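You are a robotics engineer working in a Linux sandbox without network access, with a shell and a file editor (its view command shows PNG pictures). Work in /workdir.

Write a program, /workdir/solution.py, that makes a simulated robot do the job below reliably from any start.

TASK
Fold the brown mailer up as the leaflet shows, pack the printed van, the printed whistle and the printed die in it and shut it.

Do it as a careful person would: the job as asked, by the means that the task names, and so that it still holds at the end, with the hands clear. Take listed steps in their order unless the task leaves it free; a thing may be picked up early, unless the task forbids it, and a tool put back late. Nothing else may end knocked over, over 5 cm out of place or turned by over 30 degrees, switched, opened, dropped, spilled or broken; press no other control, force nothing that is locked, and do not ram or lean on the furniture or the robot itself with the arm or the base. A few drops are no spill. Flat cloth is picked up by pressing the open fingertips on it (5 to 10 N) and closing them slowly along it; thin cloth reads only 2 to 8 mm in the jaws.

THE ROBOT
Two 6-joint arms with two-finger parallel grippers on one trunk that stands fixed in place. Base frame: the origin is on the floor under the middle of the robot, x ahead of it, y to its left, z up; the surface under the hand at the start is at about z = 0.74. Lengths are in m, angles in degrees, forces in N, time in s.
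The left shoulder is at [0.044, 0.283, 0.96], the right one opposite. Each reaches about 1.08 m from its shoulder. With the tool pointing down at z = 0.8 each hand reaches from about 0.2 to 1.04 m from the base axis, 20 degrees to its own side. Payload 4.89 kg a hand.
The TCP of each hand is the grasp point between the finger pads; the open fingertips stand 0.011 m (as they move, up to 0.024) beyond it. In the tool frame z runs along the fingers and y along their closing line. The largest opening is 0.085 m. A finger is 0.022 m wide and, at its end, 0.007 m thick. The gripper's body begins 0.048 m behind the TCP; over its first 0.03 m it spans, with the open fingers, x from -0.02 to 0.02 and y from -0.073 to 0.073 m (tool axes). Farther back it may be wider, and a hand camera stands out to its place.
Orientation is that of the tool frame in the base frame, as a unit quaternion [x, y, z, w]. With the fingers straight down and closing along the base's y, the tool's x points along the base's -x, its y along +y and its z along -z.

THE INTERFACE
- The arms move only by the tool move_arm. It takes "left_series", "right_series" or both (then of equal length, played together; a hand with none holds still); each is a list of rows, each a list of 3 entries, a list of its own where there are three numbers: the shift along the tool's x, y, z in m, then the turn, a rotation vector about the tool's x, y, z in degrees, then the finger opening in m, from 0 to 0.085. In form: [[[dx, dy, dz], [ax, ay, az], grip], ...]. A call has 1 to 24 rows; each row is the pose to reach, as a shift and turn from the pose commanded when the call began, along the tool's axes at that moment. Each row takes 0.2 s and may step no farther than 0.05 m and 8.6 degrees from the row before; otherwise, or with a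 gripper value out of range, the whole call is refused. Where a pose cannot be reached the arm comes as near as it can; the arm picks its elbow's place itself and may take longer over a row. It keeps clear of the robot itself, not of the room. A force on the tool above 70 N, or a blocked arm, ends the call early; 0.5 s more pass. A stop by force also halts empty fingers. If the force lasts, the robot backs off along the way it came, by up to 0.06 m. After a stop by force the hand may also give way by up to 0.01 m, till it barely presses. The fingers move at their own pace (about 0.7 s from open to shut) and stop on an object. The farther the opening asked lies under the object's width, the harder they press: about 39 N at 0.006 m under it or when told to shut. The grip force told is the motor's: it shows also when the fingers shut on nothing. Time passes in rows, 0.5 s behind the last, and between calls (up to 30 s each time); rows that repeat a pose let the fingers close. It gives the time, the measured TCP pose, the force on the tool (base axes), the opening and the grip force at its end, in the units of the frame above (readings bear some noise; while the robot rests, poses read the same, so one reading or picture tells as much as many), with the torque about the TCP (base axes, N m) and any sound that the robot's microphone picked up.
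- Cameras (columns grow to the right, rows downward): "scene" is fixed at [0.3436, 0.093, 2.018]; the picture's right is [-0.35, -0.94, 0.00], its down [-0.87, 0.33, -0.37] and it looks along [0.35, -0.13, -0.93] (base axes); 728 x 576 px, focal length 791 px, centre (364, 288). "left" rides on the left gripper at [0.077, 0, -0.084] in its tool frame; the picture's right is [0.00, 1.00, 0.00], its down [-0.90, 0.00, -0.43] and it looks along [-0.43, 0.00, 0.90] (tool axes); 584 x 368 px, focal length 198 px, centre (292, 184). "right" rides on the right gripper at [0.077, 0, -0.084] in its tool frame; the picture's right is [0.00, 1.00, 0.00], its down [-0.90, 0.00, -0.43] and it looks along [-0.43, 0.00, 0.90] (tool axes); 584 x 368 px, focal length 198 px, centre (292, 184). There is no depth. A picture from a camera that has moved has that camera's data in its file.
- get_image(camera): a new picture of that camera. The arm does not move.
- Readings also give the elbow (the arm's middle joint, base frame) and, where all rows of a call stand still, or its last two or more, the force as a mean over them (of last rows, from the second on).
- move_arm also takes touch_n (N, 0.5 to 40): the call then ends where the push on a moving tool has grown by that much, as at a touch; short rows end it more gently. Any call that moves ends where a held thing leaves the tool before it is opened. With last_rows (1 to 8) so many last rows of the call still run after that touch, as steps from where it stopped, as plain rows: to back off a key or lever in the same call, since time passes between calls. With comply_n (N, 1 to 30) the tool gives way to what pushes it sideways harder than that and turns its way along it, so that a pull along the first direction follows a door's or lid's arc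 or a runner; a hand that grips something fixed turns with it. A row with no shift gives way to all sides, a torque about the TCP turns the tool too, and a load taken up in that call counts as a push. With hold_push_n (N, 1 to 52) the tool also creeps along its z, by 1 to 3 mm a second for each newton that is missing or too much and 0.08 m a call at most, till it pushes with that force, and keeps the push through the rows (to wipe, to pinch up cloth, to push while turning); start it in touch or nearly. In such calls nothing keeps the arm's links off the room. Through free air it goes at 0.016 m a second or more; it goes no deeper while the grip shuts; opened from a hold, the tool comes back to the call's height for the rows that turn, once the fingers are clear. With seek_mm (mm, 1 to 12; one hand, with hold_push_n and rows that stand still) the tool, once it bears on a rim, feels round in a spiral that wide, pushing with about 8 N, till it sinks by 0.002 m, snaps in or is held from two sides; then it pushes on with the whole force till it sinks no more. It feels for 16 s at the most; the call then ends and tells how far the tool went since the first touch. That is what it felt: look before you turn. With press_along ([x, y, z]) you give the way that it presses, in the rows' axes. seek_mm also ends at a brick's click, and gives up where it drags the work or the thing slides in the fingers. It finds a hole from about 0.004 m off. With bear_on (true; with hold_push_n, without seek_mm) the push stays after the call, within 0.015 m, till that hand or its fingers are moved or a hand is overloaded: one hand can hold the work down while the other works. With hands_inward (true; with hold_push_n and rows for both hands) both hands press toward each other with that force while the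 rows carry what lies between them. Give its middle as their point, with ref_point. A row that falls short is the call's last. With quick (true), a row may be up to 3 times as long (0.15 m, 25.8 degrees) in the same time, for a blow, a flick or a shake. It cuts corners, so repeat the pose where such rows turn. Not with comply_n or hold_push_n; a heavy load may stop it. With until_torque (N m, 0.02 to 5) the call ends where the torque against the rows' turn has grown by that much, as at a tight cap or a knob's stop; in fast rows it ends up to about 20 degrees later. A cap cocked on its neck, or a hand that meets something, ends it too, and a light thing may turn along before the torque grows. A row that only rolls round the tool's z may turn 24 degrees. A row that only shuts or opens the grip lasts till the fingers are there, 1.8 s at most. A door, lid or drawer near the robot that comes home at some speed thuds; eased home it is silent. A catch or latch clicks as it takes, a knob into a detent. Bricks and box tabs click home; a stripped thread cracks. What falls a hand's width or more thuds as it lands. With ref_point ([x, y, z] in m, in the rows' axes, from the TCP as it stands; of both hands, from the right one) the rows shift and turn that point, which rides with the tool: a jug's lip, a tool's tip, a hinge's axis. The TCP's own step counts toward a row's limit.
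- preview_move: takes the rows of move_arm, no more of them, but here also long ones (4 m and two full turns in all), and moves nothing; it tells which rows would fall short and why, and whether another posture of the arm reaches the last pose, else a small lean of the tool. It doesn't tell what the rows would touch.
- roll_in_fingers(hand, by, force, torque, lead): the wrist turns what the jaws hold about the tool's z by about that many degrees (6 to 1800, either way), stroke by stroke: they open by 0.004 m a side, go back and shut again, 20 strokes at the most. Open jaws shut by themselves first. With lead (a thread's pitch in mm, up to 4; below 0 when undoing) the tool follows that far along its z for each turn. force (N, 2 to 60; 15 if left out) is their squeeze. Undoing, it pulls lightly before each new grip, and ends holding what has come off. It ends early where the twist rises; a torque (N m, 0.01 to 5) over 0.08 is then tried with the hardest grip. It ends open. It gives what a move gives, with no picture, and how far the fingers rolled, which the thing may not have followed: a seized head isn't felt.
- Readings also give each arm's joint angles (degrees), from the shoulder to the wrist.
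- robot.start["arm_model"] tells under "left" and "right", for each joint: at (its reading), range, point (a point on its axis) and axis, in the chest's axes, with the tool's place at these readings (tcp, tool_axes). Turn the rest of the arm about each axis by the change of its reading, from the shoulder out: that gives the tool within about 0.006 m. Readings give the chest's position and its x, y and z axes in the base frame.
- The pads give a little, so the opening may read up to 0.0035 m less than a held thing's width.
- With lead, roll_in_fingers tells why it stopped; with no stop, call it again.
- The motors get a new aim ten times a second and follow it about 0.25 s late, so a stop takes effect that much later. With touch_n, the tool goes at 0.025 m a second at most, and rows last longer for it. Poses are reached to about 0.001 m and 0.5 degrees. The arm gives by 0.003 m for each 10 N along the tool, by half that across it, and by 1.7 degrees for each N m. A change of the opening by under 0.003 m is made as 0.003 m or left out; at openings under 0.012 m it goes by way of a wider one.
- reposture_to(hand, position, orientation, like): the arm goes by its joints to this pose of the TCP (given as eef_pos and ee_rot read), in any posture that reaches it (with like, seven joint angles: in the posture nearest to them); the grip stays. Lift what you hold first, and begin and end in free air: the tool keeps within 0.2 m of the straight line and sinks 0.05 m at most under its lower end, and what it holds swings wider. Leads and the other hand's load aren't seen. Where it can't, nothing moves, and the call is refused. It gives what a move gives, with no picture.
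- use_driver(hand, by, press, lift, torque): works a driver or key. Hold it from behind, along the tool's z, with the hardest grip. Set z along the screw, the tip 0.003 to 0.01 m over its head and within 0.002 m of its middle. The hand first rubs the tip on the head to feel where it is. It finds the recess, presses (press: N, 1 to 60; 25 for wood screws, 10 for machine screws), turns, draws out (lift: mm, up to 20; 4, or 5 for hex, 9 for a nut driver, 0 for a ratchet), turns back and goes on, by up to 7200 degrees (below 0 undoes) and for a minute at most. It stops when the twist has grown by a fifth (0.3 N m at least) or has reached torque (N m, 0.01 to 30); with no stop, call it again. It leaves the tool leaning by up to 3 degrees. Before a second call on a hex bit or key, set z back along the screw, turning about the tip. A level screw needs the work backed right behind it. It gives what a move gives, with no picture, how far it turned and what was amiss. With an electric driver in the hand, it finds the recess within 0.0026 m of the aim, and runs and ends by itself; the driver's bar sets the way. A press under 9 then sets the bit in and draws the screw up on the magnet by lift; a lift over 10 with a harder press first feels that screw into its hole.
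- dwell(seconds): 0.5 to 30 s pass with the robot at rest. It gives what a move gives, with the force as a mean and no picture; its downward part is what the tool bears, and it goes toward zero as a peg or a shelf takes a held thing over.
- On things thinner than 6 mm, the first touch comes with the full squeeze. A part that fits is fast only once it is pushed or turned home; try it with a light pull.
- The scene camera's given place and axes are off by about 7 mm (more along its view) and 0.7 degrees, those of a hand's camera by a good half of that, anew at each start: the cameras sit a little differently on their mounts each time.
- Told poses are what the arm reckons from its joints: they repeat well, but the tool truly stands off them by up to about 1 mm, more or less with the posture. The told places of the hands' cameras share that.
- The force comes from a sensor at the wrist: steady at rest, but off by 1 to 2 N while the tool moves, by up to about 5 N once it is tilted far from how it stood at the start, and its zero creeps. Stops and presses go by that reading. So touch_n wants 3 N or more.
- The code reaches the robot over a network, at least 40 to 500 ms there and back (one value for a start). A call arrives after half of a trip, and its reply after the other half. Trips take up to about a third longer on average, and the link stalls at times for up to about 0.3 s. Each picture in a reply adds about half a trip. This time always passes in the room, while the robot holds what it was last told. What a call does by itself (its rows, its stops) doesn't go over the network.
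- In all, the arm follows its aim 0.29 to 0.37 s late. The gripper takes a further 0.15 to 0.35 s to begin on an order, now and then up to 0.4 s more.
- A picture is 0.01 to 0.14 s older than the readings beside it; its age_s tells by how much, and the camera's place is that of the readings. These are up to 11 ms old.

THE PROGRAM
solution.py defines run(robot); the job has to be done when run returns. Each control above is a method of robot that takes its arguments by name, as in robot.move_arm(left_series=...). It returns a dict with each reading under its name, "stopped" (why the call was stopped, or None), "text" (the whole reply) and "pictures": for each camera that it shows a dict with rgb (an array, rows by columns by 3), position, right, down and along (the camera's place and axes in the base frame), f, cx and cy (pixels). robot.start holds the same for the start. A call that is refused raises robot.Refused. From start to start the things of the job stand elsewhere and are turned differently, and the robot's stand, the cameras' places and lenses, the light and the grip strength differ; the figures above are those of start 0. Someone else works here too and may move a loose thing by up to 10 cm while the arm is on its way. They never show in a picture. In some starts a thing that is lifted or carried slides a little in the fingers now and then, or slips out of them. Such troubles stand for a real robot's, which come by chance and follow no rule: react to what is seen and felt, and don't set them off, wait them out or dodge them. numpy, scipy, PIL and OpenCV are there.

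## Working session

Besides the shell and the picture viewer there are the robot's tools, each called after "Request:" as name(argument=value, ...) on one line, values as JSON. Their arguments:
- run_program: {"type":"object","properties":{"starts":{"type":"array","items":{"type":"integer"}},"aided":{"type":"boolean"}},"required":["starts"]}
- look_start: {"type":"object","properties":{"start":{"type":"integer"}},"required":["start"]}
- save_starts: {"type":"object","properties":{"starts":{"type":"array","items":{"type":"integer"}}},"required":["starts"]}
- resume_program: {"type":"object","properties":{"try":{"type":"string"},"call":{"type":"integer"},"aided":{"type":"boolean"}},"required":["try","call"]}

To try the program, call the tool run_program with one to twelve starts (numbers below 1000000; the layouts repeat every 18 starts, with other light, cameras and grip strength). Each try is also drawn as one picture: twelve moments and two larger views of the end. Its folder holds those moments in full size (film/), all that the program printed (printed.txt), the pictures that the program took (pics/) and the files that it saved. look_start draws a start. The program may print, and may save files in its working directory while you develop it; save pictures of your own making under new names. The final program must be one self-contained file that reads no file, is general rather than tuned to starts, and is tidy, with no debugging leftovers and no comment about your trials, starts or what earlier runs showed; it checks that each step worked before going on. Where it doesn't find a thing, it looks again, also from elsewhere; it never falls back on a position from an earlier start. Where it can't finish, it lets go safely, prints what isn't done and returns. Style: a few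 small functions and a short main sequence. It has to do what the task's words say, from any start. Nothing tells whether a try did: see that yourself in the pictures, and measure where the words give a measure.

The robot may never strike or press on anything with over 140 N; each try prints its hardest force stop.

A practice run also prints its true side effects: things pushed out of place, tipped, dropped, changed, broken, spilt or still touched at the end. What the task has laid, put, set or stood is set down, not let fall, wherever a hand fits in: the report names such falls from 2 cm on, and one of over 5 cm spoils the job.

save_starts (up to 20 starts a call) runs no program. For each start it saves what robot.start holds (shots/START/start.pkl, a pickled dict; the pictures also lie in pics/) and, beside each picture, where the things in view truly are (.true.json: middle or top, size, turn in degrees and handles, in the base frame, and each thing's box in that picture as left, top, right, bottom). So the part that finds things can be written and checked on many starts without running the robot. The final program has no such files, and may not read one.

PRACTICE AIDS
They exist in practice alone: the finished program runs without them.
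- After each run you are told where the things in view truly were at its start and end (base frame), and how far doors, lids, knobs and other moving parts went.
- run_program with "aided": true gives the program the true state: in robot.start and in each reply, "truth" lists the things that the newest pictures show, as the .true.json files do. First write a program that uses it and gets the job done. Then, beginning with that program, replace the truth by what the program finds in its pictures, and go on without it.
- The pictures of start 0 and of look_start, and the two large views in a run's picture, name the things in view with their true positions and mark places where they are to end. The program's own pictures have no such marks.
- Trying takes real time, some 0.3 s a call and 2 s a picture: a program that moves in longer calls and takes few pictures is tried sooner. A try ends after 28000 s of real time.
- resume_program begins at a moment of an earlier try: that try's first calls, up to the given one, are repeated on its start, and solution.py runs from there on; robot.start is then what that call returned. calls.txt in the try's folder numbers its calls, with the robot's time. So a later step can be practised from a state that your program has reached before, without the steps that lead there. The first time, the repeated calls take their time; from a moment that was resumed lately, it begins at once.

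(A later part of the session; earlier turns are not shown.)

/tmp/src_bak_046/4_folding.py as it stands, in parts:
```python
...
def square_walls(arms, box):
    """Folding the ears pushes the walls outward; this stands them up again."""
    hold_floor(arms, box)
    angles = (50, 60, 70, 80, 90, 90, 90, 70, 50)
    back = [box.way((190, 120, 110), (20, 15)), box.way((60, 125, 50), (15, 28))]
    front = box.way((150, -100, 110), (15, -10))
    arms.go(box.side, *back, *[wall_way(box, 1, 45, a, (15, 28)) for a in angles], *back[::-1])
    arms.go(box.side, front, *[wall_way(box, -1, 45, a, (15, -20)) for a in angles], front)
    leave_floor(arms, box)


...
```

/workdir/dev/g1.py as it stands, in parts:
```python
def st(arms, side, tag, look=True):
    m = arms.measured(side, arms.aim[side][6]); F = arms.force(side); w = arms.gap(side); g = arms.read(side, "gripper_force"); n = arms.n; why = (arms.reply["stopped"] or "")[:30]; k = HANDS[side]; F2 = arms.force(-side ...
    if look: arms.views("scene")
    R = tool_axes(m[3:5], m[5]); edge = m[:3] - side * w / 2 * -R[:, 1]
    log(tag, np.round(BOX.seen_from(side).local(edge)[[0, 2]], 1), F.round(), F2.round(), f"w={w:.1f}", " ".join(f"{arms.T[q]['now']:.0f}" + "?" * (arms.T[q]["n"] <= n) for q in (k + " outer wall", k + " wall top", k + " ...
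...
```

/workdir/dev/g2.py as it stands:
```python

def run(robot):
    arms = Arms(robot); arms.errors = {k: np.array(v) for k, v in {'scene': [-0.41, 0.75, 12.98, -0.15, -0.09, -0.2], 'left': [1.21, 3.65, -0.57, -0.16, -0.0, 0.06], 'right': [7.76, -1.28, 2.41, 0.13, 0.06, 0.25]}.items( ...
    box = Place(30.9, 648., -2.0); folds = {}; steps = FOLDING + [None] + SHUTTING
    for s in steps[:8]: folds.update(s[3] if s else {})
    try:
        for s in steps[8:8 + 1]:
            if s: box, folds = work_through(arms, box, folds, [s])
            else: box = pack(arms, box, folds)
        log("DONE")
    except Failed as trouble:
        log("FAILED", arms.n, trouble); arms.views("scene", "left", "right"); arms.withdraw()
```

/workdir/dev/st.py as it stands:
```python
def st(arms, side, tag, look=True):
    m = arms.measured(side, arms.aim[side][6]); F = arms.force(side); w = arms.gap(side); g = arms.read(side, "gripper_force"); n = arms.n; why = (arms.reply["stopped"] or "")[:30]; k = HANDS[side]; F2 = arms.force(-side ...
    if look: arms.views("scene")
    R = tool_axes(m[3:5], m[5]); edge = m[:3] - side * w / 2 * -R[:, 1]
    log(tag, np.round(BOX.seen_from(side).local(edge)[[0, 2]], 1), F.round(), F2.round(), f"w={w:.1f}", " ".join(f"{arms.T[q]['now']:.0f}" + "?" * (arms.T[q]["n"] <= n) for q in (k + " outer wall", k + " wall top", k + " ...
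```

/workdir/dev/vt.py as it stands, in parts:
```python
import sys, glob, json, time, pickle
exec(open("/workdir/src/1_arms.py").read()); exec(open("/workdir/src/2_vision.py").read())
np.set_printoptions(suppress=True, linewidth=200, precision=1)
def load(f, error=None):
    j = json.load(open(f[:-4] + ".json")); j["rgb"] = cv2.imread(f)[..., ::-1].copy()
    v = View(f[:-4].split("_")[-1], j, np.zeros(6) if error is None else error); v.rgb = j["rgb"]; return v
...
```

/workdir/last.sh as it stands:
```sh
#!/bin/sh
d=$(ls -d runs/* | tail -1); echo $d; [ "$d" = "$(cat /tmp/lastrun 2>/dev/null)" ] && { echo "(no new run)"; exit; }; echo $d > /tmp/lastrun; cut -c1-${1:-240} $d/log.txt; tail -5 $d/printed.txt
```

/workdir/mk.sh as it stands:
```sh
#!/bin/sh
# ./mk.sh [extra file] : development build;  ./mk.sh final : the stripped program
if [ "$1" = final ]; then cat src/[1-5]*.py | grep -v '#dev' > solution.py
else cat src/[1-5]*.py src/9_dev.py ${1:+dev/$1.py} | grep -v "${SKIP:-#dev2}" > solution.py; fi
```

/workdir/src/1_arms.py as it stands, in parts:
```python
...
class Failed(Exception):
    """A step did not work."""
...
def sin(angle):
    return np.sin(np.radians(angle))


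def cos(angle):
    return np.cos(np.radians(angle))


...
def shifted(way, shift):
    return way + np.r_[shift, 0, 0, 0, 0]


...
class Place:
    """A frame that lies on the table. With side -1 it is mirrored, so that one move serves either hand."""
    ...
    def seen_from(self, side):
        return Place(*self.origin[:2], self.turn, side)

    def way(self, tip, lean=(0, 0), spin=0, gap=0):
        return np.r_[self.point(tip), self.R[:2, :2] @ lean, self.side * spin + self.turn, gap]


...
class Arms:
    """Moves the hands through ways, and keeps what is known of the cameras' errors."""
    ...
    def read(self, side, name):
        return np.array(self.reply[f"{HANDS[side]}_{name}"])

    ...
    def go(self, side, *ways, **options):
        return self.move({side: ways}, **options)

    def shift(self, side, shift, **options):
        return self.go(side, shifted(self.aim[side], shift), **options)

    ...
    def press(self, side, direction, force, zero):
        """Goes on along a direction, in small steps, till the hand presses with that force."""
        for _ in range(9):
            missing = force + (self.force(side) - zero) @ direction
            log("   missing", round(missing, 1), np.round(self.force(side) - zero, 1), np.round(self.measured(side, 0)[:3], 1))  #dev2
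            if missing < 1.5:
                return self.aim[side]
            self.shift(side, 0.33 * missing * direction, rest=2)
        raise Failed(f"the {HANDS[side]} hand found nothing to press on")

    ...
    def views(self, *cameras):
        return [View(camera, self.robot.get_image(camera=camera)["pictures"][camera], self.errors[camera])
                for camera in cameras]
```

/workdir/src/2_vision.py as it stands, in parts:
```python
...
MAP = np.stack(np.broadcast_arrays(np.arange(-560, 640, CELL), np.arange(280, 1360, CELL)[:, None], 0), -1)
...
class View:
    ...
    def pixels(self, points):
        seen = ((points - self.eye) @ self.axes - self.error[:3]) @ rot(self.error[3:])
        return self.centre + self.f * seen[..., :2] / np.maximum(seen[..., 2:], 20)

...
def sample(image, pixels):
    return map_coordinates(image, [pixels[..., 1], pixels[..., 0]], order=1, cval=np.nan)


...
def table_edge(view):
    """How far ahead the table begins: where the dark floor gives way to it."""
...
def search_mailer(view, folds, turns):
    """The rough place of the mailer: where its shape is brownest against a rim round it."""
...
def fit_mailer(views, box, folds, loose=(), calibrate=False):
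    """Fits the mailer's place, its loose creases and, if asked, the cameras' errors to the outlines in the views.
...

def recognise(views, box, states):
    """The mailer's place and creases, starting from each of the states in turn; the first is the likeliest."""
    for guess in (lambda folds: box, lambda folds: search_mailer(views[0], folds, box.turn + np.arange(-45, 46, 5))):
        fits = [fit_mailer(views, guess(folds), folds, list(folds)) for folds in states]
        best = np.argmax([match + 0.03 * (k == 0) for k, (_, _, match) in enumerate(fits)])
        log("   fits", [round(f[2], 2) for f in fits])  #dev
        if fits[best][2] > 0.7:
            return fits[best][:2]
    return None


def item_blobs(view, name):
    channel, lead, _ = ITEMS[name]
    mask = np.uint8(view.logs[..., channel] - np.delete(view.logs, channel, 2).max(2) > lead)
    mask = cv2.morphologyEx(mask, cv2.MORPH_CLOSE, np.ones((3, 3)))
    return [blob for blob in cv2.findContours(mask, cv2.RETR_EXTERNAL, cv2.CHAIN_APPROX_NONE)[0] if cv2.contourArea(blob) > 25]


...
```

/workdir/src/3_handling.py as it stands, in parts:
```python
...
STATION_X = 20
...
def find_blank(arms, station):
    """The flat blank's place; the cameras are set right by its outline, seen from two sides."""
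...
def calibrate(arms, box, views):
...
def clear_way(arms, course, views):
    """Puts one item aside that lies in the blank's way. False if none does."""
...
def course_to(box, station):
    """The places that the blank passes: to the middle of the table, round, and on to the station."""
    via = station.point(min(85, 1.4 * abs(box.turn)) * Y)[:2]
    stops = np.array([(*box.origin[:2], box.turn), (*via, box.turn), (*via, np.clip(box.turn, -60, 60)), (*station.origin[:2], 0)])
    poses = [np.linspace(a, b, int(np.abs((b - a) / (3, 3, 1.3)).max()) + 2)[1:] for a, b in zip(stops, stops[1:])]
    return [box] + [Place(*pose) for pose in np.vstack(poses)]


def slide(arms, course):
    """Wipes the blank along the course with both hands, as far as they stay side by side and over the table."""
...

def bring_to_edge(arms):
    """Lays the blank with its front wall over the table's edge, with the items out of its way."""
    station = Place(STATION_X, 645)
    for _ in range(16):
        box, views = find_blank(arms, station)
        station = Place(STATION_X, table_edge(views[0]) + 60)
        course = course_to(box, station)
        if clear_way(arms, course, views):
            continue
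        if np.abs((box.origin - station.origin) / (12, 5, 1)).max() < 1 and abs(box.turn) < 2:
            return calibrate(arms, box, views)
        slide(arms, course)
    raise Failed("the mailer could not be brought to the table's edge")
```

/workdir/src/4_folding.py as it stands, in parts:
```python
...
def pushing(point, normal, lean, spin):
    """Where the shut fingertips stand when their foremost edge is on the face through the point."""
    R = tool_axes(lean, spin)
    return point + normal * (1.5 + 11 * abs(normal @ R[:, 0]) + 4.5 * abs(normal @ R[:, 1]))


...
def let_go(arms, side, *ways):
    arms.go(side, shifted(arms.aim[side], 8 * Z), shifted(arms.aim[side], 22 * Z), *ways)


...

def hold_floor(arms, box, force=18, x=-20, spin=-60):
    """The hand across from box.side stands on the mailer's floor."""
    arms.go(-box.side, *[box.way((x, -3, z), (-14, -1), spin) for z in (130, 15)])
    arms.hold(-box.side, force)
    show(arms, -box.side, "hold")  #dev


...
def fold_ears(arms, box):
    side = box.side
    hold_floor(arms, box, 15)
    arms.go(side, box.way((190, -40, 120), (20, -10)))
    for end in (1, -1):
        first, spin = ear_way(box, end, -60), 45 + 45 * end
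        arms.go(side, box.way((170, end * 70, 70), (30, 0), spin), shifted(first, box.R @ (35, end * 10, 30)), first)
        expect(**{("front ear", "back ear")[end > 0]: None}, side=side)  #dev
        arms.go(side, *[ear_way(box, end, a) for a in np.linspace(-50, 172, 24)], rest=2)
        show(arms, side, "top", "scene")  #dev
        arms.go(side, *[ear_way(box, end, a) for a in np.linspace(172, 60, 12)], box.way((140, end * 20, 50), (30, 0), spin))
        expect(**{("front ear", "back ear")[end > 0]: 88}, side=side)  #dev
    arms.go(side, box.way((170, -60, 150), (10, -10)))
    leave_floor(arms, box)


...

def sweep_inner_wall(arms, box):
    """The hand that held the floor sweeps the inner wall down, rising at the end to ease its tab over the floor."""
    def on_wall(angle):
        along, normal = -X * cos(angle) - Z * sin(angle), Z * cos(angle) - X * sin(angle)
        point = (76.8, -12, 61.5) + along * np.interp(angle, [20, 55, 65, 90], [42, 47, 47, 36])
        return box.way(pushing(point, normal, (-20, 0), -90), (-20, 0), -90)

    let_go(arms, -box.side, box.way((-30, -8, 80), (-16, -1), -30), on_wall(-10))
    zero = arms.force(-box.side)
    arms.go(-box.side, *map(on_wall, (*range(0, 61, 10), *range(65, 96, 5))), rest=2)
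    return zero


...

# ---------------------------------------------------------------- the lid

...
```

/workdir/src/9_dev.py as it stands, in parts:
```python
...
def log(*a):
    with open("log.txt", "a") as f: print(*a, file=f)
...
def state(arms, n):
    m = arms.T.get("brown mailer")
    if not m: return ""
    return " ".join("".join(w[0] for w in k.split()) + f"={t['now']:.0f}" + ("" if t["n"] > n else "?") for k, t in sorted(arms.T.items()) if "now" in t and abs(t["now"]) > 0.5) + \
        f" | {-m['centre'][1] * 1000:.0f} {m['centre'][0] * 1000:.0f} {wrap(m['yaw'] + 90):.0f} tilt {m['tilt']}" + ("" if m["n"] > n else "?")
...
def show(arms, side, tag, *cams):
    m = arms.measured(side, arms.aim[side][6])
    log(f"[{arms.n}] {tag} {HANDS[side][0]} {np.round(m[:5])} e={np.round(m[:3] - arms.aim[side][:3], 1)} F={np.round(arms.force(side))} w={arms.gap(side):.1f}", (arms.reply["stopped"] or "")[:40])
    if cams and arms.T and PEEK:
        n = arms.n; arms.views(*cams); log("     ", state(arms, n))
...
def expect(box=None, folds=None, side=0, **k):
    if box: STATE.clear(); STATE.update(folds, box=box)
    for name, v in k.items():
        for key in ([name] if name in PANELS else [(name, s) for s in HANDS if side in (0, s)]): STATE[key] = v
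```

```bash
cd /workdir && cat > dev/g1x.py <<'EOF'
BOX = Place(30.5, 647.6, -2.0)
def run(robot):
    arms = Arms(robot); side = -1; box = BOX.seen_from(side)
    def astride(x, z, gap, lean=50):
        return box.way((x + gap / 2 * cos(lean), -6, z - gap / 2 * sin(lean)), (lean, 0), 0, gap)
    try:
        hold_floor(arms, box, x=-30, spin=-30)
        arms.go(side, box.way((200, -10, 110), (30, 0)), astride(165, 62, 32), rest=2)
        for p in ((128, 62, 32), (114, 67, 32), (100, 73, 32), (90, 74, 32), (78, 75, 32), (72, 70, 32), (67, 66, 32)):
            arms.go(side, astride(*p), step=15, rest=1); st(arms, side, p); log("      ", state(arms, 0)[-22:])
        arms.views("left", "right")
    except Failed as e:
        log("FAILED", e); st(arms, side, "failed")
EOF
cat dev/st.py dev/g1x.py > dev/g1.py; ./mk.sh g1
```

```text
(no output)
```

Request:
resume_program(try="052_start108", call=353, aided=true)

```text
start 108: the program ran to its end; ended at 694 s after 25 calls; force stops 0; side effects: mailer is still touched; mailer left side is still touched; mailer right roll is still touched; picture: runs/054_start108/film.png
truly, at the start (base frame, m): brown mailer middle [0.727, 0.006, 0.741], turned -66.0 degrees; printed van middle [0.736, -0.26, 0.75], turned 167.0 degrees; brown mailer inside top [0.73, 0.007, 0.743], turned -66.0 degrees; printed whistle middle [0.915, -0.212, 0.748], turned -3.0 degrees; printed die middle [1.008, 0.144, 0.75], turned -16.0 degrees; nozzle middle [0.775, 0.335, 0.761], turned -90.0 degrees; nozzle holder middle [0.771, 0.335, 0.749], turned -90.0 degrees; brown mailer left inner wall middle [0.656, 0.167, 0.741], turned to -0.0 degrees (shut 90.0, open 0.0); silicone sock middle [0.715, 0.47, 0.757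], turned 0.0 degrees; brown mailer right inner wall middle [0.797, -0.156, 0.741], turned to -0.0 degrees (shut 90.0, open 0.0); brown mailer right front ear middle [0.695, -0.12, 0.741], turned to -0.0 degrees (shut 90.0, open 0.0); brown mailer left wall top middle [0.668, 0.138, 0.741], turned to -0.0 degrees (shut 90.0, open 0.0); brown mailer right wall top middle [0.785, -0.127, 0.741], turned to -0.0 degrees (shut 90.0, open 0.0); brown mailer left back ear middle [0.758, 0.131, 0.741], turned to 0.0 degrees (shut 90.0, open 0.0); brown mailer left outer wall middle [0.681, 0.109, 0.741], turned to -0.0 degrees (shut 90.0, open 0.0); brown mailer right outer wall middle [0.772, -0.097, 0.741], turned to -0.0 degrees (shut 90.0, open 0.0)
truly, at the end (base frame, m): brown mailer middle [0.649, -0.041, 0.743], turned -94.0 degrees; printed van middle [0.732, -0.344, 0.75], turned 172.0 degrees; brown mailer inside top [0.653, -0.041, 0.744], turned -94.0 degrees; printed whistle middle [0.915, -0.212, 0.748], turned -3.0 degrees; printed die middle [1.008, 0.144, 0.75], turned -16.0 degrees; brown mailer left wall top middle [0.656, 0.059, 0.801], turned to 57.1 degrees (shut 90.0, open 0.0); brown mailer left inner wall middle [0.654, 0.029, 0.801], turned to 58.5 degrees (shut 90.0, open 0.0); brown mailer left outer wall middle [0.656, 0.052, 0.771], turned to 70.1 degrees (shut 90.0, open 0.0); brown mailer left front ear middle [0.626, 0.041, 0.772], turned to 88.6 degrees (shut 90.0, open 0.0); brown mailer right inner wall middle [0.644, -0.118, 0.771], turned to 84.3 degrees (shut 90.0, open 0.0); brown mailer front wall middle [0.598, -0.038, 0.771], turned to 89.1 degrees (shut 90.0, open 0.0); brown mailer right outer wall middle [0.643, -0.125, 0.771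], turned to 89.5 degrees (shut 90.0, open 0.0); brown mailer back wall middle [0.701, -0.045, 0.772], turned to 88.9 degrees (shut 90.0, open 0.0); brown mailer left back ear middle [0.684, 0.037, 0.772], turned to 88.4 degrees (shut 90.0, open 0.0); brown mailer right front ear middle [0.614, -0.119, 0.769], turned to 89.4 degrees (shut 90.0, open 0.0); brown mailer right wall top middle [0.644, -0.122, 0.799], turned to 95.0 degrees (shut 90.0, open 0.0)
truly, parts that move: brown mailer left inner wall turns from 90 (shut) to 0 (open) degrees: -0 at the start, -0 to 58.5 on the way, 58.5 at the end; brown mailer right inner wall turns from 90 (shut) to 0 (open) degrees: -0 at the start, -0 to 86.1 on the way, 84.3 at the end; brown mailer right front ear turns from 90 (shut) to 0 (open) degrees: -0 at the start, -0 to 89.4 on the way, 89.4 at the end; brown mailer left wall top turns from 90 (shut) to 0 (open) degrees: -0 at the start, -0 to 57.2 on the way, 57.1 at the end; brown mailer right wall top turns from 90 (shut) to 0 (open) degrees: -0 at the start, -0 to 95 on the way, 95 at the end; brown mailer left back ear turns from 90 (shut) to 0 (open) degrees: 0 at the start, 0 to 88.5 on the way, 88.4 at the end; brown mailer left outer wall turns from 90 (shut) to 0 (open) degrees: -0 at the start, -0 to 70.4 on the way, 70.1 at the end; brown mailer right outer wall turns from 90 (shut) to 0 (open) degrees: -0 at the start, -0 to 89.5 on the way, 89.5 at the end
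```

```bash
cd /workdir && ./last.sh 200; ls $(ls -d runs/* | tail -1)/pics | tail -5
```

```text
runs/054_start108
[8] hold r [ 61. 646.   5.  12.  -2.] e=[-0.3  1.9 11. ] F=[-2. -0. 22.] w=0.0 
(128, 62, 32) [127.2  61.6] [-0.  0. -0.] [-3. -0. 22.] w=32.0 51 57 58 88 89 89 89 
       -1? | 40 649 -4 tilt 1
(114, 67, 32) [113.9  67. ] [-0.  0.  0.] [-2. -0. 22.] w=32.0 51 57 58 88 89 89 89 
       -1? | 40 649 -4 tilt 1
(100, 73, 32) [98.8 72.8] [ 0.  0. -0.] [-3.  0. 22.] w=32.0 51 57 58 88 89 89 89 
       -1? | 41 649 -4 tilt 1
(90, 74, 32) [89.3 73.7] [ 0. -0.  0.] [-3.  0. 21.] w=32.0 51 57 58 88 89 89 89 
       -1? | 41 649 -4 tilt 1
(78, 75, 32) [77.2 74.7] [-0.  0. -0.] [-3.  1. 22.] w=32.0 62 57 58 88 89 89 89 
       -1? | 41 649 -4 tilt 1
(72, 70, 32) [72.1 69.9] [-1.  1.  0.] [-3.  0. 22.] w=32.0 65 57 58 88 89 89 89 
       -1? | 41 649 -4 tilt 1
(67, 66, 32) [66.5 66.3] [-0.  0.  0.] [-2.  0. 21.] w=32.0 70 57 58 88 89 89 89 
       -1? | 41 649 -4 tilt 1
428_scene.png
429_left.json
429_left.png
430_right.json
430_right.png
```

```bash
cd /workdir && python - <<'EOF'
s=open('src/4_folding.py').read()
s=s.replace("hold_floor(arms, box, x=-30, spin=-30)","hold_floor(arms, box)")
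s=s.replace('''def hold_floor(arms, box, force=18, x=-20, spin=-60):
    """The hand across from box.side stands on the mailer's floor."""
    arms.go(-box.side, *[box.way((x, -3, z), (-14, -1), spin) for z in (130, 15)])''','''def hold_floor(arms, box, spot=(-10, -7), spin=-45, force=18):
    """The hand across from box.side stands on the mailer's floor."""
    arms.go(-box.side, *[box.way((*spot, z), (-14, 0), spin) for z in (130, 15)])''')
s=s.replace("hold_floor(arms, box, 15)","hold_floor(arms, box, (-20, -5), -60, 15)")
s=s.replace("box.way((-30, -8, 80), (-16, -1), -30), on_wall(-10)","shifted(arms.aim[-box.side], 85 * Z), on_wall(-10)")
open('src/4_folding.py','w').write(s)
EOF
python dev/res.py 052_start108 254 8 8; ./mk.sh g2
```

```text
(no output)
```

Request:
resume_program(try="052_start108", call=353, aided=true)

```text
start 108: the program ran to its end; ended at 736 s after 43 calls; force stops 0; side effects: none; picture: runs/055_start108/film.png
truly, at the start (base frame, m): brown mailer middle [0.727, 0.006, 0.741], turned -66.0 degrees; printed van middle [0.736, -0.26, 0.75], turned 167.0 degrees; brown mailer inside top [0.73, 0.007, 0.743], turned -66.0 degrees; printed whistle middle [0.915, -0.212, 0.748], turned -3.0 degrees; printed die middle [1.008, 0.144, 0.75], turned -16.0 degrees; nozzle middle [0.775, 0.335, 0.761], turned -90.0 degrees; nozzle holder middle [0.771, 0.335, 0.749], turned -90.0 degrees; brown mailer left inner wall middle [0.656, 0.167, 0.741], turned to -0.0 degrees (shut 90.0, open 0.0); silicone sock middle [0.715, 0.47, 0.757], turned 0.0 degrees; brown mailer right inner wall middle [0.797, -0.156, 0.741], turned to -0.0 degrees (shut 90.0, open 0.0); brown mailer right front ear middle [0.695, -0.12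, 0.741], turned to -0.0 degrees (shut 90.0, open 0.0); brown mailer left wall top middle [0.668, 0.138, 0.741], turned to -0.0 degrees (shut 90.0, open 0.0); brown mailer right wall top middle [0.785, -0.127, 0.741], turned to -0.0 degrees (shut 90.0, open 0.0); brown mailer left back ear middle [0.758, 0.131, 0.741], turned to 0.0 degrees (shut 90.0, open 0.0); brown mailer left outer wall middle [0.681, 0.109, 0.741], turned to -0.0 degrees (shut 90.0, open 0.0); brown mailer right outer wall middle [0.772, -0.097, 0.741], turned to -0.0 degrees (shut 90.0, open 0.0)
truly, at the end (base frame, m): brown mailer middle [0.645, 0.001, 0.741], turned -95.0 degrees; printed van middle [0.732, -0.344, 0.75], turned 172.0 degrees; brown mailer inside top [0.649, 0.001, 0.743], turned -95.0 degrees; printed whistle middle [0.915, -0.212, 0.748], turned -3.0 degrees; printed die middle [1.008, 0.144, 0.75], turned -16.0 degrees; brown mailer left wall top middle [0.655, 0.118, 0.791], turned to 57.2 degrees (shut 90.0, open 0.0); brown mailer left inner wall middle [0.652, 0.09, 0.799], turned to 59.0 degrees (shut 90.0, open 0.0); brown mailer left lid wing middle [0.712, 0.089, 0.849], turned to 0.0 degrees (shut 90.0, open 0.0); brown mailer left front ear middle [0.622, 0.083, 0.769], turned to 89.0 degrees (shut 90.0, open 0.0); brown mailer left outer wall middle [0.653, 0.102, 0.765], turned to 52.0 degrees (shut 90.0, open 0.0); brown mailer right lid wing middle [0.697, -0.096, 0.849], turned to 0.0 degrees (shut 90.0, open 0.0); brown mailer right wall top middle [0.639, -0.079, 0.799], turned to 93.1 degrees (shut 90.0, open 0.0); brown mailer left back ear middle [0.681, 0.079, 0.769], turned to 88.8 degrees (shut 90.0, open 0.0); brown mailer tuck flap middle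 [0.714, -0.004, 0.924], turned to -0.5 degrees (shut 90.0, open 0.0); brown mailer front wall middle [0.594, 0.005, 0.77], turned to 89.1 degrees (shut 90.0, open 0.0); brown mailer right outer wall middle [0.639, -0.082, 0.771], turned to 89.5 degrees (shut 90.0, open 0.0)
truly, parts that move: brown mailer left inner wall turns from 90 (shut) to 0 (open) degrees: -0 at the start, -0 to 97.9 on the way, 59 at the end; brown mailer right inner wall turns from 90 (shut) to 0 (open) degrees: -0 at the start, -0 to 86.2 on the way, 86.2 at the end; brown mailer right front ear turns from 90 (shut) to 0 (open) degrees: -0 at the start, -0 to -0 on the way, -0 at the end; brown mailer left wall top turns from 90 (shut) to 0 (open) degrees: -0 at the start, -0 to 74.5 on the way, 57.2 at the end; brown mailer right wall top turns from 90 (shut) to 0 (open) degrees: -0 at the start, -0 to 93.1 on the way, 93.1 at the end; brown mailer left back ear turns from 90 (shut) to 0 (open) degrees: 0 at the start, 0 to 89.5 on the way, 88.8 at the end; brown mailer left outer wall turns from 90 (shut) to 0 (open) degrees: -0 at the start, -0 to 89.2 on the way, 52 at the end; brown mailer right outer wall turns from 90 (shut) to 0 (open) degrees: -0 at the start, -0 to 89.5 on the way, 89.5 at the end
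Trouble in rolling the left wall over: its tab did not click home
```

```bash
cd /workdir && ./last.sh 200
```

```text
runs/055_start108
== rolling the left wall over
[5] hold r [ 42. 641.   4.  14.  -1.] e=[ 0.2 -0.   8.1] F=[ 2. -2. 18.] w=0.0 
[7] over l [-48. 645.  48. -50.   2.] e=[0.1 0.  1.8] F=[-0.  1.  4.] w=22.4 
      bw=89 fw=89 lbe=90 lfe=90 liw=64 low=88 lwt=69 riw=86 row=90 rwt=93 tf=-1? | 30 648 -2 tilt 0
[10] rolled l [-51. 645.  47. -50.   2.] e=[-2.2  0.2  0.5] F=[-7.  1.  0.] w=22.8 
      bw=89 fw=89 lbe=89 lfe=89 liw=98 low=89 lwt=74 l=-7 riw=86 row=90? rwt=93 tf=-1? | 26 647 -2 tilt 0
[11] rolled r [-36. 638.  25.  20.  -0.] e=[ 1.8 -0.6 -0.1] F=[ 6. -1.  1.] w=0.0 
[15] pressed l [-50. 646.  45. -51.   2.] e=[-2.1  0.8 12.4] F=[-7. -3. 29.] w=25.7 
      bw=89 fw=89 lbe=89 lfe=89 liw=98 low=89 lwt=74 l=-7 riw=86 row=90? rwt=93 tf=-1? | 26 647 -2 tilt 0
[16] pressed r [-36. 638.  24.  20.  -1.] e=[ 1.8 -0.5  2.5] F=[ 7. -0.  5.] w=0.0 
[21] pressed l [-51. 645.  45. -51.   2.] e=[-2.5  0.3 13.7] F=[-8. -8. 32.] w=26.4 
      bw=89 fw=89 lbe=89 lfe=89 liw=98 low=89 lwt=74 l=-7 riw=86 row=90? rwt=93 tf=-1? | 26 647 -2 tilt 0
[22] pressed r [-35. 638.  21.  20.  -1.] e=[ 2.  -0.4  2.1] F=[7. 0. 4.] w=0.0 
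[27] pressed l [-51. 645.  44. -51.   2.] e=[-2.5  0.3 14.9] F=[-9. -9. 37.] w=26.9 
      bw=89 fw=89 lbe=89 lfe=89 liw=98 low=89 lwt=74 l=-7 riw=86 row=90? rwt=93 tf=-1? | 26 647 -2 tilt 0
[28] pressed r [-35. 639.  18.  20.  -1.] e=[2.4 0.1 2.7] F=[8. 0. 5.] w=0.0 
[33] pressed l [-52. 645.  44. -51.   2.] e=[-3.3  0.3 17. ] F=[ -9. -10.  42.] w=27.2 
      bw=89 fw=89 lbe=89 lfe=89 liw=98 low=89 lwt=74 l=-7 riw=86 row=90? rwt=93 tf=-1? | 25 646 -2 tilt 0
[34] pressed r [-35. 639.  16.  20.  -1.] e=[2.1 0.3 3.1] F=[8. 1. 5.] w=0.0 
TROUBLE 37 its tab did not click home
   fits [np.float64(0.71), np.float64(0.72), np.float64(0.74)]
[43] t=735.5 SEEN [ -0.3 645.8] -4.5 m=1.00 b=89 l=-6 t=-1 rbe=83 lbe=96 f=92 rfe=84 lfe=91 ro=99 ri=90 rt=90 lo=101 li=90 lt=91
     true bw=89? fw=89 lbe=89 lfe=89 liw=59 low=52 lwt=57 l=-7? riw=86? row=90 rwt=93 | -1 645 -5 tilt 0
DONE
Trouble in rolling the left wall over: its tab did not click home
```

```bash
cd /workdir && python - <<'EOF'
s=open('src/4_folding.py').read()
a=s.index("def sweep_inner_wall"); b=s.index("# ---------------------------------------------------------------- the lid")
s=s[:a]+'''def on_inner_wall(box, angle):
    """The shut fingers on the inner wall, folded down by the angle. They rise at the end to ease its tab over the floor."""
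    along, normal = -X * cos(angle) - Z * sin(angle), Z * cos(angle) - X * sin(angle)
    point = (76.8, -12, 61.5) + along * np.interp(angle, [20, 55, 65, 90], [42, 47, 47, 38])
    return box.way(pushing(point, normal, (-20, 0), -90), (-20, 0), -90)


def astride_top(box, x, z, gap):
    """The leaning fingers astride the side wall's top, with the upper fingertip at x, z."""
    return box.way((x + gap / 2 * cos(50), -6, z - gap / 2 * sin(50)), (50, 0), 0, gap)


def seat_tab(arms, box, force, zero):
    """One hand works the inner wall up against the ears; the other then presses the wall's top down."""
    side, outward = box.side, box.R @ X
    arms.go(side, astride_top(box, 70, 58, 25), step=4, rest=1)
    arms.press(-side, outward, 13, zero[-side])
    arms.shift(-side, 6 * Z + outward, step=3, rest=2)
    show(arms, -side, "worked", "scene")  #dev
    arms.shift(-side, -8 * Z, step=3, rest=1)
    arms.press(-side, outward, 7, zero[-side])
    arms.press(side, -Z, force, zero[side])
    show(arms, side, "pressed", "scene"); show(arms, -side, "pressed")  #dev


def fold_side(arms, box):
    """One hand stands the side wall up and folds its top, then the other leaves the floor and sweeps the inner wall in."""
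    side, clicks = box.side, arms.clicks
    hold_floor(arms, box)
    expect(outer=None, top=None, inner=None, side=side)  #dev
    arms.go(side, box.way((200, -10, 110), (30, 0)), astride_top(box, 165, 62, 32), rest=2)
    zero = {side: arms.force(side)}
    over = (128, 62, 32), (100, 73, 32), (78, 75, 32), (67, 66, 32), (70, 58, 27), (72, 55, 22)
    arms.go(side, *[astride_top(box, *spot) for spot in over], step=15, rest=1)
    show(arms, side, "over", "scene")  #dev
    let_go(arms, -side, shifted(arms.aim[-side], 85 * Z), on_inner_wall(box, -10))
    zero[-side] = arms.force(-side)
    arms.go(-side, *[on_inner_wall(box, a) for a in range(0, 91, 5)], rest=1)
    show(arms, side, "rolled", "scene"); show(arms, -side, "rolled")  #dev
    for force in (30, 33, 37, 42):
        home = arms.clicks > clicks
        seat_tab(arms, box, force, zero)
        if home:
            break
    arms.go(side, astride_top(box, 72, 55, 25), step=4)
    arms.go(-side, *[on_inner_wall(box, a) for a in range(80, -31, -20)], box.way((-150, -60, 170), (-10, -10)))
    arms.go(side, astride_top(box, 70, 72, 40), astride_top(box, 110, 90, 32), box.way((170, -30, 130), (20, -10)))
    if arms.clicks == clicks:
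        raise Failed("its tab did not click home")


'''+s[b:]
open('src/4_folding.py','w').write(s)
s=open('src/1_arms.py').read()
s=s.replace("if missing < 1.5:","if abs(missing) < 1.5:")
open('src/1_arms.py','w').write(s)
s=open('src/2_vision.py').read()
a=s.index("def recognise"); b=s.index("def item_blobs")
s=s[:a]+'''def recognise(views, box, states):
    """The mailer's place and creases that fit best, starting from each of the states; the first is the likeliest."""
    fits = []
    for k, folds in enumerate(states):
        for guess in (box, search_mailer(views[0], folds, box.turn + np.arange(-45, 46, 5))):
            place, creases, match = fit_mailer(views, guess, folds, list(folds))
            fits.append((match + 0.03 * (k == 0), place, creases))
    log("   fits", [round(float(f[0]), 2) for f in fits])  #dev
    match, place, creases = max(fits, key=lambda fit: fit[0])
    return (place, creases) if match > 0.72 else None


'''+s[b:]
open('src/2_vision.py','w').write(s)
EOF
python dev/res.py 052_start108 254 8 8; ./mk.sh g2
```

```text
(no output)
```

Request:
resume_program(try="052_start108", call=353, aided=true)

```text
start 108: the program ran to its end; ended at 751 s after 53 calls; force stops 0; side effects: none; picture: runs/056_start108/film.png
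truly, at the start (base frame, m): brown mailer middle [0.727, 0.006, 0.741], turned -66.0 degrees; printed van middle [0.736, -0.26, 0.75], turned 167.0 degrees; brown mailer inside top [0.73, 0.007, 0.743], turned -66.0 degrees; printed whistle middle [0.915, -0.212, 0.748], turned -3.0 degrees; printed die middle [1.008, 0.144, 0.75], turned -16.0 degrees; nozzle middle [0.775, 0.335, 0.761], turned -90.0 degrees; nozzle holder middle [0.771, 0.335, 0.749], turned -90.0 degrees; brown mailer left inner wall middle [0.656, 0.167, 0.741], turned to -0.0 degrees (shut 90.0, open 0.0); silicone sock middle [0.715, 0.47, 0.757], turned 0.0 degrees; brown mailer right inner wall middle [0.797, -0.156, 0.741], turned to -0.0 degrees (shut 90.0, open 0.0); brown mailer right front ear middle [0.695, -0.12, 0.741], turned to -0.0 degrees (shut 90.0, open 0.0); brown mailer left wall top middle [0.668, 0.138, 0.741], turned to -0.0 degrees (shut 90.0, open 0.0); brown mailer right wall top middle [0.785, -0.127, 0.741], turned to -0.0 degrees (shut 90.0, open 0.0); brown mailer left back ear middle [0.758, 0.131, 0.741], turned to 0.0 degrees (shut 90.0, open 0.0); brown mailer left outer wall middle [0.681, 0.109, 0.741], turned to -0.0 degrees (shut 90.0, open 0.0); brown mailer right outer wall middle [0.772, -0.097, 0.741], turned to -0.0 degrees (shut 90.0, open 0.0)
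truly, at the end (base frame, m): brown mailer middle [0.647, -0.028, 0.741], turned -92.0 degrees; printed van middle [0.732, -0.344, 0.75], turned 172.0 degrees; brown mailer inside top [0.651, -0.028, 0.743], turned -92.0 degrees; printed whistle middle [0.915, -0.212, 0.748], turned -3.0 degrees; printed die middle [1.008, 0.144, 0.75], turned -16.0 degrees; brown mailer left wall top middle [0.65, 0.053, 0.799], turned to 93.3 degrees (shut 90.0, open 0.0); brown mailer left lid wing middle [0.709, 0.063, 0.849], turned to 0.0 degrees (shut 90.0, open 0.0); brown mailer right wall top middle [0.644, -0.108, 0.799], turned to 93.0 degrees (shut 90.0, open 0.0); brown mailer right lid wing middle [0.703, -0.123, 0.849], turned to 0.0 degrees (shut 90.0, open 0.0); brown mailer left outer wall middle [0.65, 0.056, 0.771], turned to 89.5 degrees (shut 90.0, open 0.0); brown mailer left inner wall middle [0.649, 0.049, 0.771], turned to 86.0 degrees (shut 90.0, open 0.0); brown mailer right outer wall middle [0.644, -0.111, 0.771], turned to 89.5 degrees (shut 90.0, open 0.0); brown mailer right inner wall middle [0.644, -0.104, 0.771], turned to 86.3 degrees (shut 90.0, open 0.0); brown mailer tuck flap middle [0.716, -0.03, 0.923], turned to -0.5 degrees (shut 90.0, open 0.0); brown mailer front wall middle [0.595, -0.026, 0.77], turned to 89.4 degrees (shut 90.0, open 0.0); brown mailer lid middle [0.706, -0.03, 0.849], turned to -7.3 degrees (shut 90.0, open 0.0)
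truly, parts that move: brown mailer left inner wall turns from 90 (shut) to 0 (open) degrees: -0 at the start, -0 to 108.3 on the way, 86 at the end; brown mailer right inner wall turns from 90 (shut) to 0 (open) degrees: -0 at the start, -0 to 86.3 on the way, 86.3 at the end; brown mailer right front ear turns from 90 (shut) to 0 (open) degrees: -0 at the start, -0 to -0 on the way, -0 at the end; brown mailer left wall top turns from 90 (shut) to 0 (open) degrees: -0 at the start, -0 to 94.9 on the way, 93.3 at the end; brown mailer right wall top turns from 90 (shut) to 0 (open) degrees: -0 at the start, -0 to 93.1 on the way, 93 at the end; brown mailer left back ear turns from 90 (shut) to 0 (open) degrees: 0 at the start, 0 to 90 on the way, 89.4 at the end; brown mailer left outer wall turns from 90 (shut) to 0 (open) degrees: -0 at the start, -0 to 90.4 on the way, 89.5 at the end; brown mailer right outer wall turns from 90 (shut) to 0 (open) degrees: -0 at the start, -0 to 89.5 on the way, 89.5 at the end
```

```bash
cd /workdir && ./last.sh 200
```

```text
runs/056_start108
== rolling the left wall over
[5] hold r [ 42. 641.   4.  14.  -1.] e=[ 0.2 -0.   8.1] F=[ 2. -2. 18.] w=0.0 
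[7] over l [-48. 645.  48. -50.   2.] e=[0.1 0.  1.8] F=[-0.  1.  4.] w=22.4 
      bw=89 fw=89 lbe=90 lfe=90 liw=64 low=88 lwt=69 riw=86 row=90 rwt=93 tf=-1? | 30 648 -2 tilt 0
[10] rolled l [-50. 645.  47. -50.   2.] e=[-1.5  0.1  0.8] F=[-3.  1.  2.] w=22.4 
      bw=89 fw=89 lbe=89 lfe=89 liw=94 low=89 lwt=76 l=-7 riw=86 row=90? rwt=93 tf=-1? | 27 647 -2 tilt 0
[11] rolled r [-33. 638.  23.  20.  -0.] e=[ 1.2 -0.3 -0.5] F=[ 4. -0.  0.] w=0.0 
[19] worked r [-43. 639.  25.  19.  -0.] e=[ 4.3 -0.2 -4.1] F=[13.  1. -7.] w=0.0 
      bw=89 fw=89 lbe=90 lfe=90 liw=107 low=90 lwt=73 l=-7 riw=86 row=90? rwt=93 tf=-1? | 23 647 -3 tilt 1
    25 ['heard: click']
[28] pressed l [-52. 646.  41. -50.   2.] e=[-4.6  1.2 11.9] F=[-12.  -5.  30.] w=29.9 
      bw=89 fw=89 lbe=90 lfe=90 liw=86 low=90 lwt=95 l=-7 riw=86 row=90? rwt=93 tf=-1? | 25 647 -3 tilt 0
[29] pressed r [-42. 638.  21.  20.  -1.] e=[ 2.3 -0.2 -0.9] F=[ 7.  1. -0.] w=0.0 
   resumed after stopped in row 6 (left hand): the held thing left the tool; 
[36] worked r [-43. 639.  25.  19.  -0.] e=[ 4.1 -0.1 -2.5] F=[15. -1. -4.] w=0.0 
      bw=89 fw=89 lbe=90 lfe=90 liw=86 low=90 lwt=94 l=-7 riw=86 row=90? rwt=93 tf=-1? | 22 647 -3 tilt 2
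[44] pressed l [-51. 645.  41. -51.   2.] e=[-3.5  0.6 13.3] F=[-12.  -7.  33.] w=30.4 
      bw=89 fw=89 lbe=90 lfe=90 liw=86 low=90 lwt=94 l=-7 riw=86 row=90? rwt=93 tf=-1? | 25 647 -3 tilt 0
[45] pressed r [-41. 638.  20.  20.  -1.] e=[ 2.6 -0.5  0.6] F=[ 9. -0. -0.] w=0.0 
   resumed after stopped in row 5 (left hand): the held thing left the tool; 
   fits [0.87, 0.87, 0.87, 0.85, 0.64, 0.66]
[53] t=749.8 SEEN [ 27.3 647.4] -2.0 m=1.00 b=90 l=-8 t=-0 rbe=82 lbe=83 f=91 rfe=99 lfe=83 ro=98 ri=89 rt=98 lo=90 li=87 lt=100
     true bw=89? fw=89 lbe=89 lfe=89 liw=86 low=90 lwt=93 l=-7 riw=86 row=90 rwt=93 | 28 647 -2 tilt 0
DONE
```

```bash
cd /workdir && cut -c1-200 runs/048_start113/log.txt | head -70; ls runs/048_start113/pics | grep scene.png | head -30; cat dev/vt.py | head -40
```

```text
[4] t=2.6 SEEN [-65.1 797.1] -92.6 m=0.75 
     true  | -61 797 -93 tilt 0
park van [284. 799.   0.] [368 772   0]
   over van 110 (array([286. , 803.6,   0. ]), -54, 2.3) true 288 800 10 -53 tilt 0
   over van 45 (array([285.9, 804.1,   0. ]), -53, 3.7) true 288 800 10 -53 tilt 0
[13] gripped r [283. 802.   7.  -0. -12.] e=[ 0.1  0.1 -0.5] F=[ 0.  0. -0.] w=27.1 
[14] carried r [368. 772.  20.  -0. -12.] e=[ 0.3 -0.2  0.3] F=[0. 1. 0.] w=27.1 
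[15] down r [368. 772.   6.  -0. -12.] e=[0. 0. 0.] F=[1. 1. 1.] w=27.1 stopped in row 1 (right hand): the force
[21] t=31.5 SEEN [-65.5 797.4] -92.6 m=0.77 
     true  | -61 797 -93 tilt 0
park whistle [227. 883.   0.] [296 944   0]
   over whistle 110 (array([234.1, 883.6,   0. ]), 49, 2.4) true 233 882 8 71 tilt 0
   over whistle 45 (array([165. , 959.9,   0. ]), 55, 1.8) true 169 956 8 75 tilt 0
   over whistle 45 (array([167.2, 957.7,   0. ]), 57, 1.4) true 169 956 8 75 tilt 0
[32] gripped r [175. 951.   8.  -0. -12.] e=[-1.  -1.2  0.9] F=[1. 0. 1.] w=22.8 
[33] carried r [237. 947.  50.   0. -12.] e=[0. 0. 0.] F=[0. 0. 0.] w=12.0 stopped in row 5 (right hand): the held 
[38] t=59.3 SEEN [-65.  796.8] -92.7 m=0.76 
     true  | -61 797 -93 tilt 0
park whistle [137. 935.   0.] [288 952   0]
   over whistle 110 (array([137.3, 933.3,   0. ]), 38, 3.5) true 144 935 8 21 tilt 180
   over whistle 45 (array([137. , 932.6,   0. ]), 38, 2.6) true 144 935 8 21 tilt 180
[47] gripped r [143. 924.   7.   0. -12.] e=[-0.6  0.4  0.2] F=[ 1.  0. -0.] w=22.3 
[48] carried r [287. 952.  20.  -0. -12.] e=[-0.6  0.3  0.2] F=[1. 1. 0.] w=22.3 
[49] down r [288. 953.   7.   0. -12.] e=[0. 0. 0.] F=[1. 0. 1.] w=22.3 stopped in row 1 (right hand): the force
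[55] t=90.7 SEEN [-64.1 798.2] -92.6 m=0.76 
     true  | -60 798 -92 tilt 0
[58] t=96.2 SEEN [-63.4 800.8] -92.6 m=0.68 
     true  | -60 798 -92 tilt 0
[61] pressing r [  9. 693.   2.  -0.   0.] e=[0.2 0.4 4.4] F=[0. 1. 6.] w=0.0 
[61] pressing l [-137.  904.    2.   -0.   -0.] e=[0.1 0.5 4.4] F=[-1. -2.  9.] w=0.0 
[65] slid r [137. 717.   3.  -0.   0.] e=[ 1.  -0.2  4.6] F=[ 4. -0.  8.] w=0.0 
[65] slid l [-96. 607.   2.   0.  -0.] e=[-0.3  2.2  4.3] F=[-1.  4. 10.] w=0.0 
[70] t=129.2 SEEN [ -8.6 682.4] -27.0 m=0.84 
     true  | -5 684 -27 tilt 0
[73] t=134.0 SEEN [ -8.9 684. ] -27.1 m=0.68 
     true  | -5 684 -27 tilt 0
[76] pressing r [ 98. 628.   3.  -0.   0.] e=[ 0.1 -0.3  4.7] F=[ 2. -2.  6.] w=0.0 
[76] pressing l [-115.  737.    2.   -0.   -0.] e=[0.2 0.4 4.5] F=[-1. -2.  9.] w=0.0 
[78] slid r [140. 645.   2.   0.   0.] e=[-0.5 -0.4  4.5] F=[-0. -3.  7.] w=0.0 
[78] slid l [-100.  647.    2.   -0.   -0.] e=[0.1 2.4 4.4] F=[0. 4. 9.] w=0.0 
[83] t=152.4 SEEN [ 15.  660.8] -8.2 m=0.85 
     true  | 18 663 -8 tilt 0
[86] t=156.7 SEEN [ 15.3 661.6] -8.2 m=0.67 
     true  | 18 663 -8 tilt 0
[89] pressing r [134. 643.   2.  -0.   0.] e=[-0.1 -0.5  4.5] F=[ 1. -2.  7.] w=0.0 
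[89] pressing l [-103.  678.    2.    0.   -0.] e=[0.6 0.2 4.3] F=[-1. -2. 10.] w=0.0 
[90] slid r [140. 642.   2.   0.   0.] e=[-0.3 -0.9  4.4] F=[-1. -2.  8.] w=0.0 
[90] slid l [-100.  646.    2.    0.   -1.] e=[0.2 3.1 4.1] F=[-2.  4.  9.] w=0.0 
[95] t=169.9 SEEN [ 18.5 649.5] -2.6 m=0.88 
     true  | 22 651 -3 tilt 0
[98] t=174.2 SEEN [ 18.9 650.2] -2.5 m=0.65 
     true  | 22 651 -3 tilt 0
[101] pressing r [138. 644.   2.   0.   0.] e=[-0.1 -0.   4.5] F=[ 1. -2.  7.] w=0.0 
[101] pressing l [-101.  655.    2.   -0.   -0.] e=[0.2 0.4 4.2] F=[-0. -3.  8.] w=0.0 
[102] slid r [140. 601.   3.  -0.   0.] e=[-0.5 -0.6  4.7] F=[-0. -2.  7.] w=0.0 
[102] slid l [-100.  604.    2.    0.   -0.] e=[-0.2  2.5  4.3] F=[1. 4. 9.] w=0.0 
[107] t=188.9 SEEN [ 18.6 608.2] 0.2 m=0.89 
     true  | 23 609 0 tilt 0
[110] t=193.2 SEEN [ 18.6 608.6] 0.2 m=0.67 
     true  | 23 609 0 tilt 0
[113] pressing r [138. 608.   2.   0.   0.] e=[-0.1 -0.6  4.4] F=[ 1. -2.  6.] w=0.0 
[113] pressing l [-101.  608.    2.    0.   -0.] e=[0.4 0.1 4.1] F=[-1. -3.  8.] w=0.0 
    114 ['heard: thud']
[114] slid r [140. 561.  -0.   0.   0.] e=[-0.  -0.3  1.8] F=[1. 0. 0.] w=0.0 
[114] slid l [-100.  561.   -2.    0.   -0.] e=[ 0.5 -0.   0.3] F=[0. 0. 0.] w=0.0 
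[119] t=208.0 SEEN [  -6.4 1056.1] 31.4 m=0.24 
     true  | -169 275 -10 tilt 157
[123] t=211.7 SEEN [ -24.7 1077.1] 29.6 m=0.14 
     true  | -169 276 -10 tilt 157
[127] t=215.4 SEEN [ -57.5 1199.1] 151.3 m=0.19 
000_scene.png
002_scene.png
024_scene.png
045_scene.png
067_scene.png
087_scene.png
102_scene.png
116_scene.png
129_scene.png
142_scene.png
146_scene.png
150_scene.png
153_scene.png
import sys, glob, json, time, pickle
exec(open("/workdir/src/1_arms.py").read()); exec(open("/workdir/src/2_vision.py").read())
np.set_printoptions(suppress=True, linewidth=200, precision=1)
def load(f, error=None):
    j = json.load(open(f[:-4] + ".json")); j["rgb"] = cv2.imread(f)[..., ::-1].copy()
    v = View(f[:-4].split("_")[-1], j, np.zeros(6) if error is None else error); v.rgb = j["rgb"]; return v
def things(n): return {t["name"]: t for t in json.load(open(f"/workdir/shots/{n}/pics/000_scene.true.json"))["things"]}
def place(m): return Place(-m["centre"][1] * 1000, m["centre"][0] * 1000, wrap(m["yaw"] + 90))
def draw(views, zoom=2):
    out = []; spots, miss = fit_mailer.last; k = 0
    for v, (w, p, n) in zip(views, spots):
        im = cv2.resize(v.rgb, None, fx=zoom, fy=zoom, interpolation=cv2.INTER_CUBIC)
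        for q, e in zip(p, miss[k:]): cv2.circle(im, tuple(np.int32((q + 0.5) * zoom)), 1, (255, 0, 0) if np.isnan(e) else (0, 255, 0) if abs(e) < 2 else (0, 0, 255), -1)
        k += len(p); out.append(im[..., ::-1])
    return out
```

View /workdir/runs/048_start113/pics/116_scene.png

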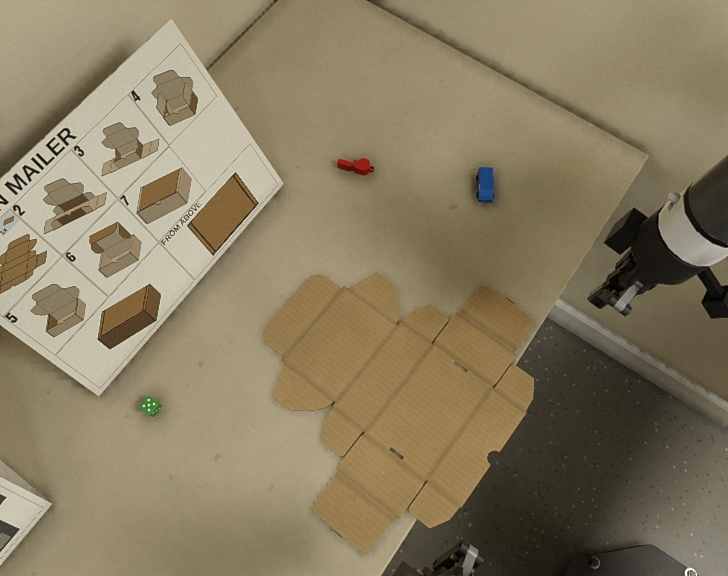

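```bash
cd /workdir && cat > /tmp/e.py <<'EOF'
exec(open("/workdir/dev/vt.py").read())
for f in sorted(glob.glob("/workdir/runs/048_start113/pics/*scene.png"))[:9]:
    v = load(f)
    ahead = np.arange(450.0, 760)
    light = sample(v.logs[..., 1], v.pixels(np.stack(np.broadcast_arrays(MAP[0, 60:220, 0], ahead[:, None], 0), -1)))
    rise = np.clip(np.nan_to_num(light[6:] - light[:-6]), -1, 1).mean(1); c = np.convolve(rise, np.ones(5), "same") / 5
    pk = [k for k in range(1, len(c) - 1) if c[k] > c[k - 1] and c[k] >= c[k + 1] and c[k] > 0.04]
    print(f[-13:], table_edge(v), [(ahead[3 + k], round(c[k], 2)) for k in pk])
EOF
python /tmp/e.py; ls shots
```

```text
000_scene.png 587.0 [(np.float64(587.0), np.float64(0.5))]
002_scene.png 587.0 [(np.float64(500.0), np.float64(0.07)), (np.float64(537.0), np.float64(0.04)), (np.float64(546.0), np.float64(0.06)), (np.float64(587.0), np.float64(0.49))]
024_scene.png 587.0 [(np.float64(499.0), np.float64(0.06)), (np.float64(545.0), np.float64(0.06)), (np.float64(587.0), np.float64(0.49))]
045_scene.png 587.0 [(np.float64(500.0), np.float64(0.07)), (np.float64(537.0), np.float64(0.04)), (np.float64(546.0), np.float64(0.06)), (np.float64(587.0), np.float64(0.49))]
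067_scene.png 587.0 [(np.float64(500.0), np.float64(0.06)), (np.float64(538.0), np.float64(0.04)), (np.float64(546.0), np.float64(0.06)), (np.float64(587.0), np.float64(0.49))]
087_scene.png 587.0 [(np.float64(501.0), np.float64(0.07)), (np.float64(546.0), np.float64(0.1)), (np.float64(574.0), np.float64(0.05)), (np.float64(587.0), np.float64(0.23))]
102_scene.png 587.0 [(np.float64(500.0), np.float64(0.06)), (np.float64(537.0), np.float64(0.04)), (np.float64(548.0), np.float64(0.13)), (np.float64(563.0), np.float64(0.07)), (np.float64(587.0), np.float64(0.19))]
116_scene.png 543.0 [(np.float64(498.0), np.float64(0.06)), (np.float64(543.0), np.float64(0.2)), (np.float64(587.0), np.float64(0.18))]
129_scene.png 501.0 [(np.float64(501.0), np.float64(0.27)), (np.float64(562.0), np.float64(0.13)), (np.float64(668.0), np.float64(0.06))]
0
1
10
11
12
13
14
15
16
17
2
3
4
5
6
7
8
9
```

```bash
cd /workdir && python - <<'EOF'
s=open('src/3_handling.py').read()
a=s.index("def bring_to_edge")
s=s[:a]+'''def bring_to_edge(arms):
    """Lays the blank with its front wall over the table's edge, with the items out of its way."""
    box, views = find_blank(arms, Place(STATION_X, 645))
    station = Place(STATION_X, table_edge(views[0]) + 60)
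    log("edge", station.origin[1] - 60)  #dev
    for _ in range(16):
        course = course_to(box, station)
        if not clear_way(arms, course, views):
            if np.abs((box.origin - station.origin) / (12, 5, 1)).max() < 1 and abs(box.turn) < 2:
                return calibrate(arms, box, views)
            slide(arms, course)
        box, views = find_blank(arms, station)
    raise Failed("the mailer could not be brought to the table's edge")
'''
open('src/3_handling.py','w').write(s)
EOF
./mk.sh; python -m py_compile solution.py && cp -r src /tmp/src_bak_056
```

```text
(no output)
```

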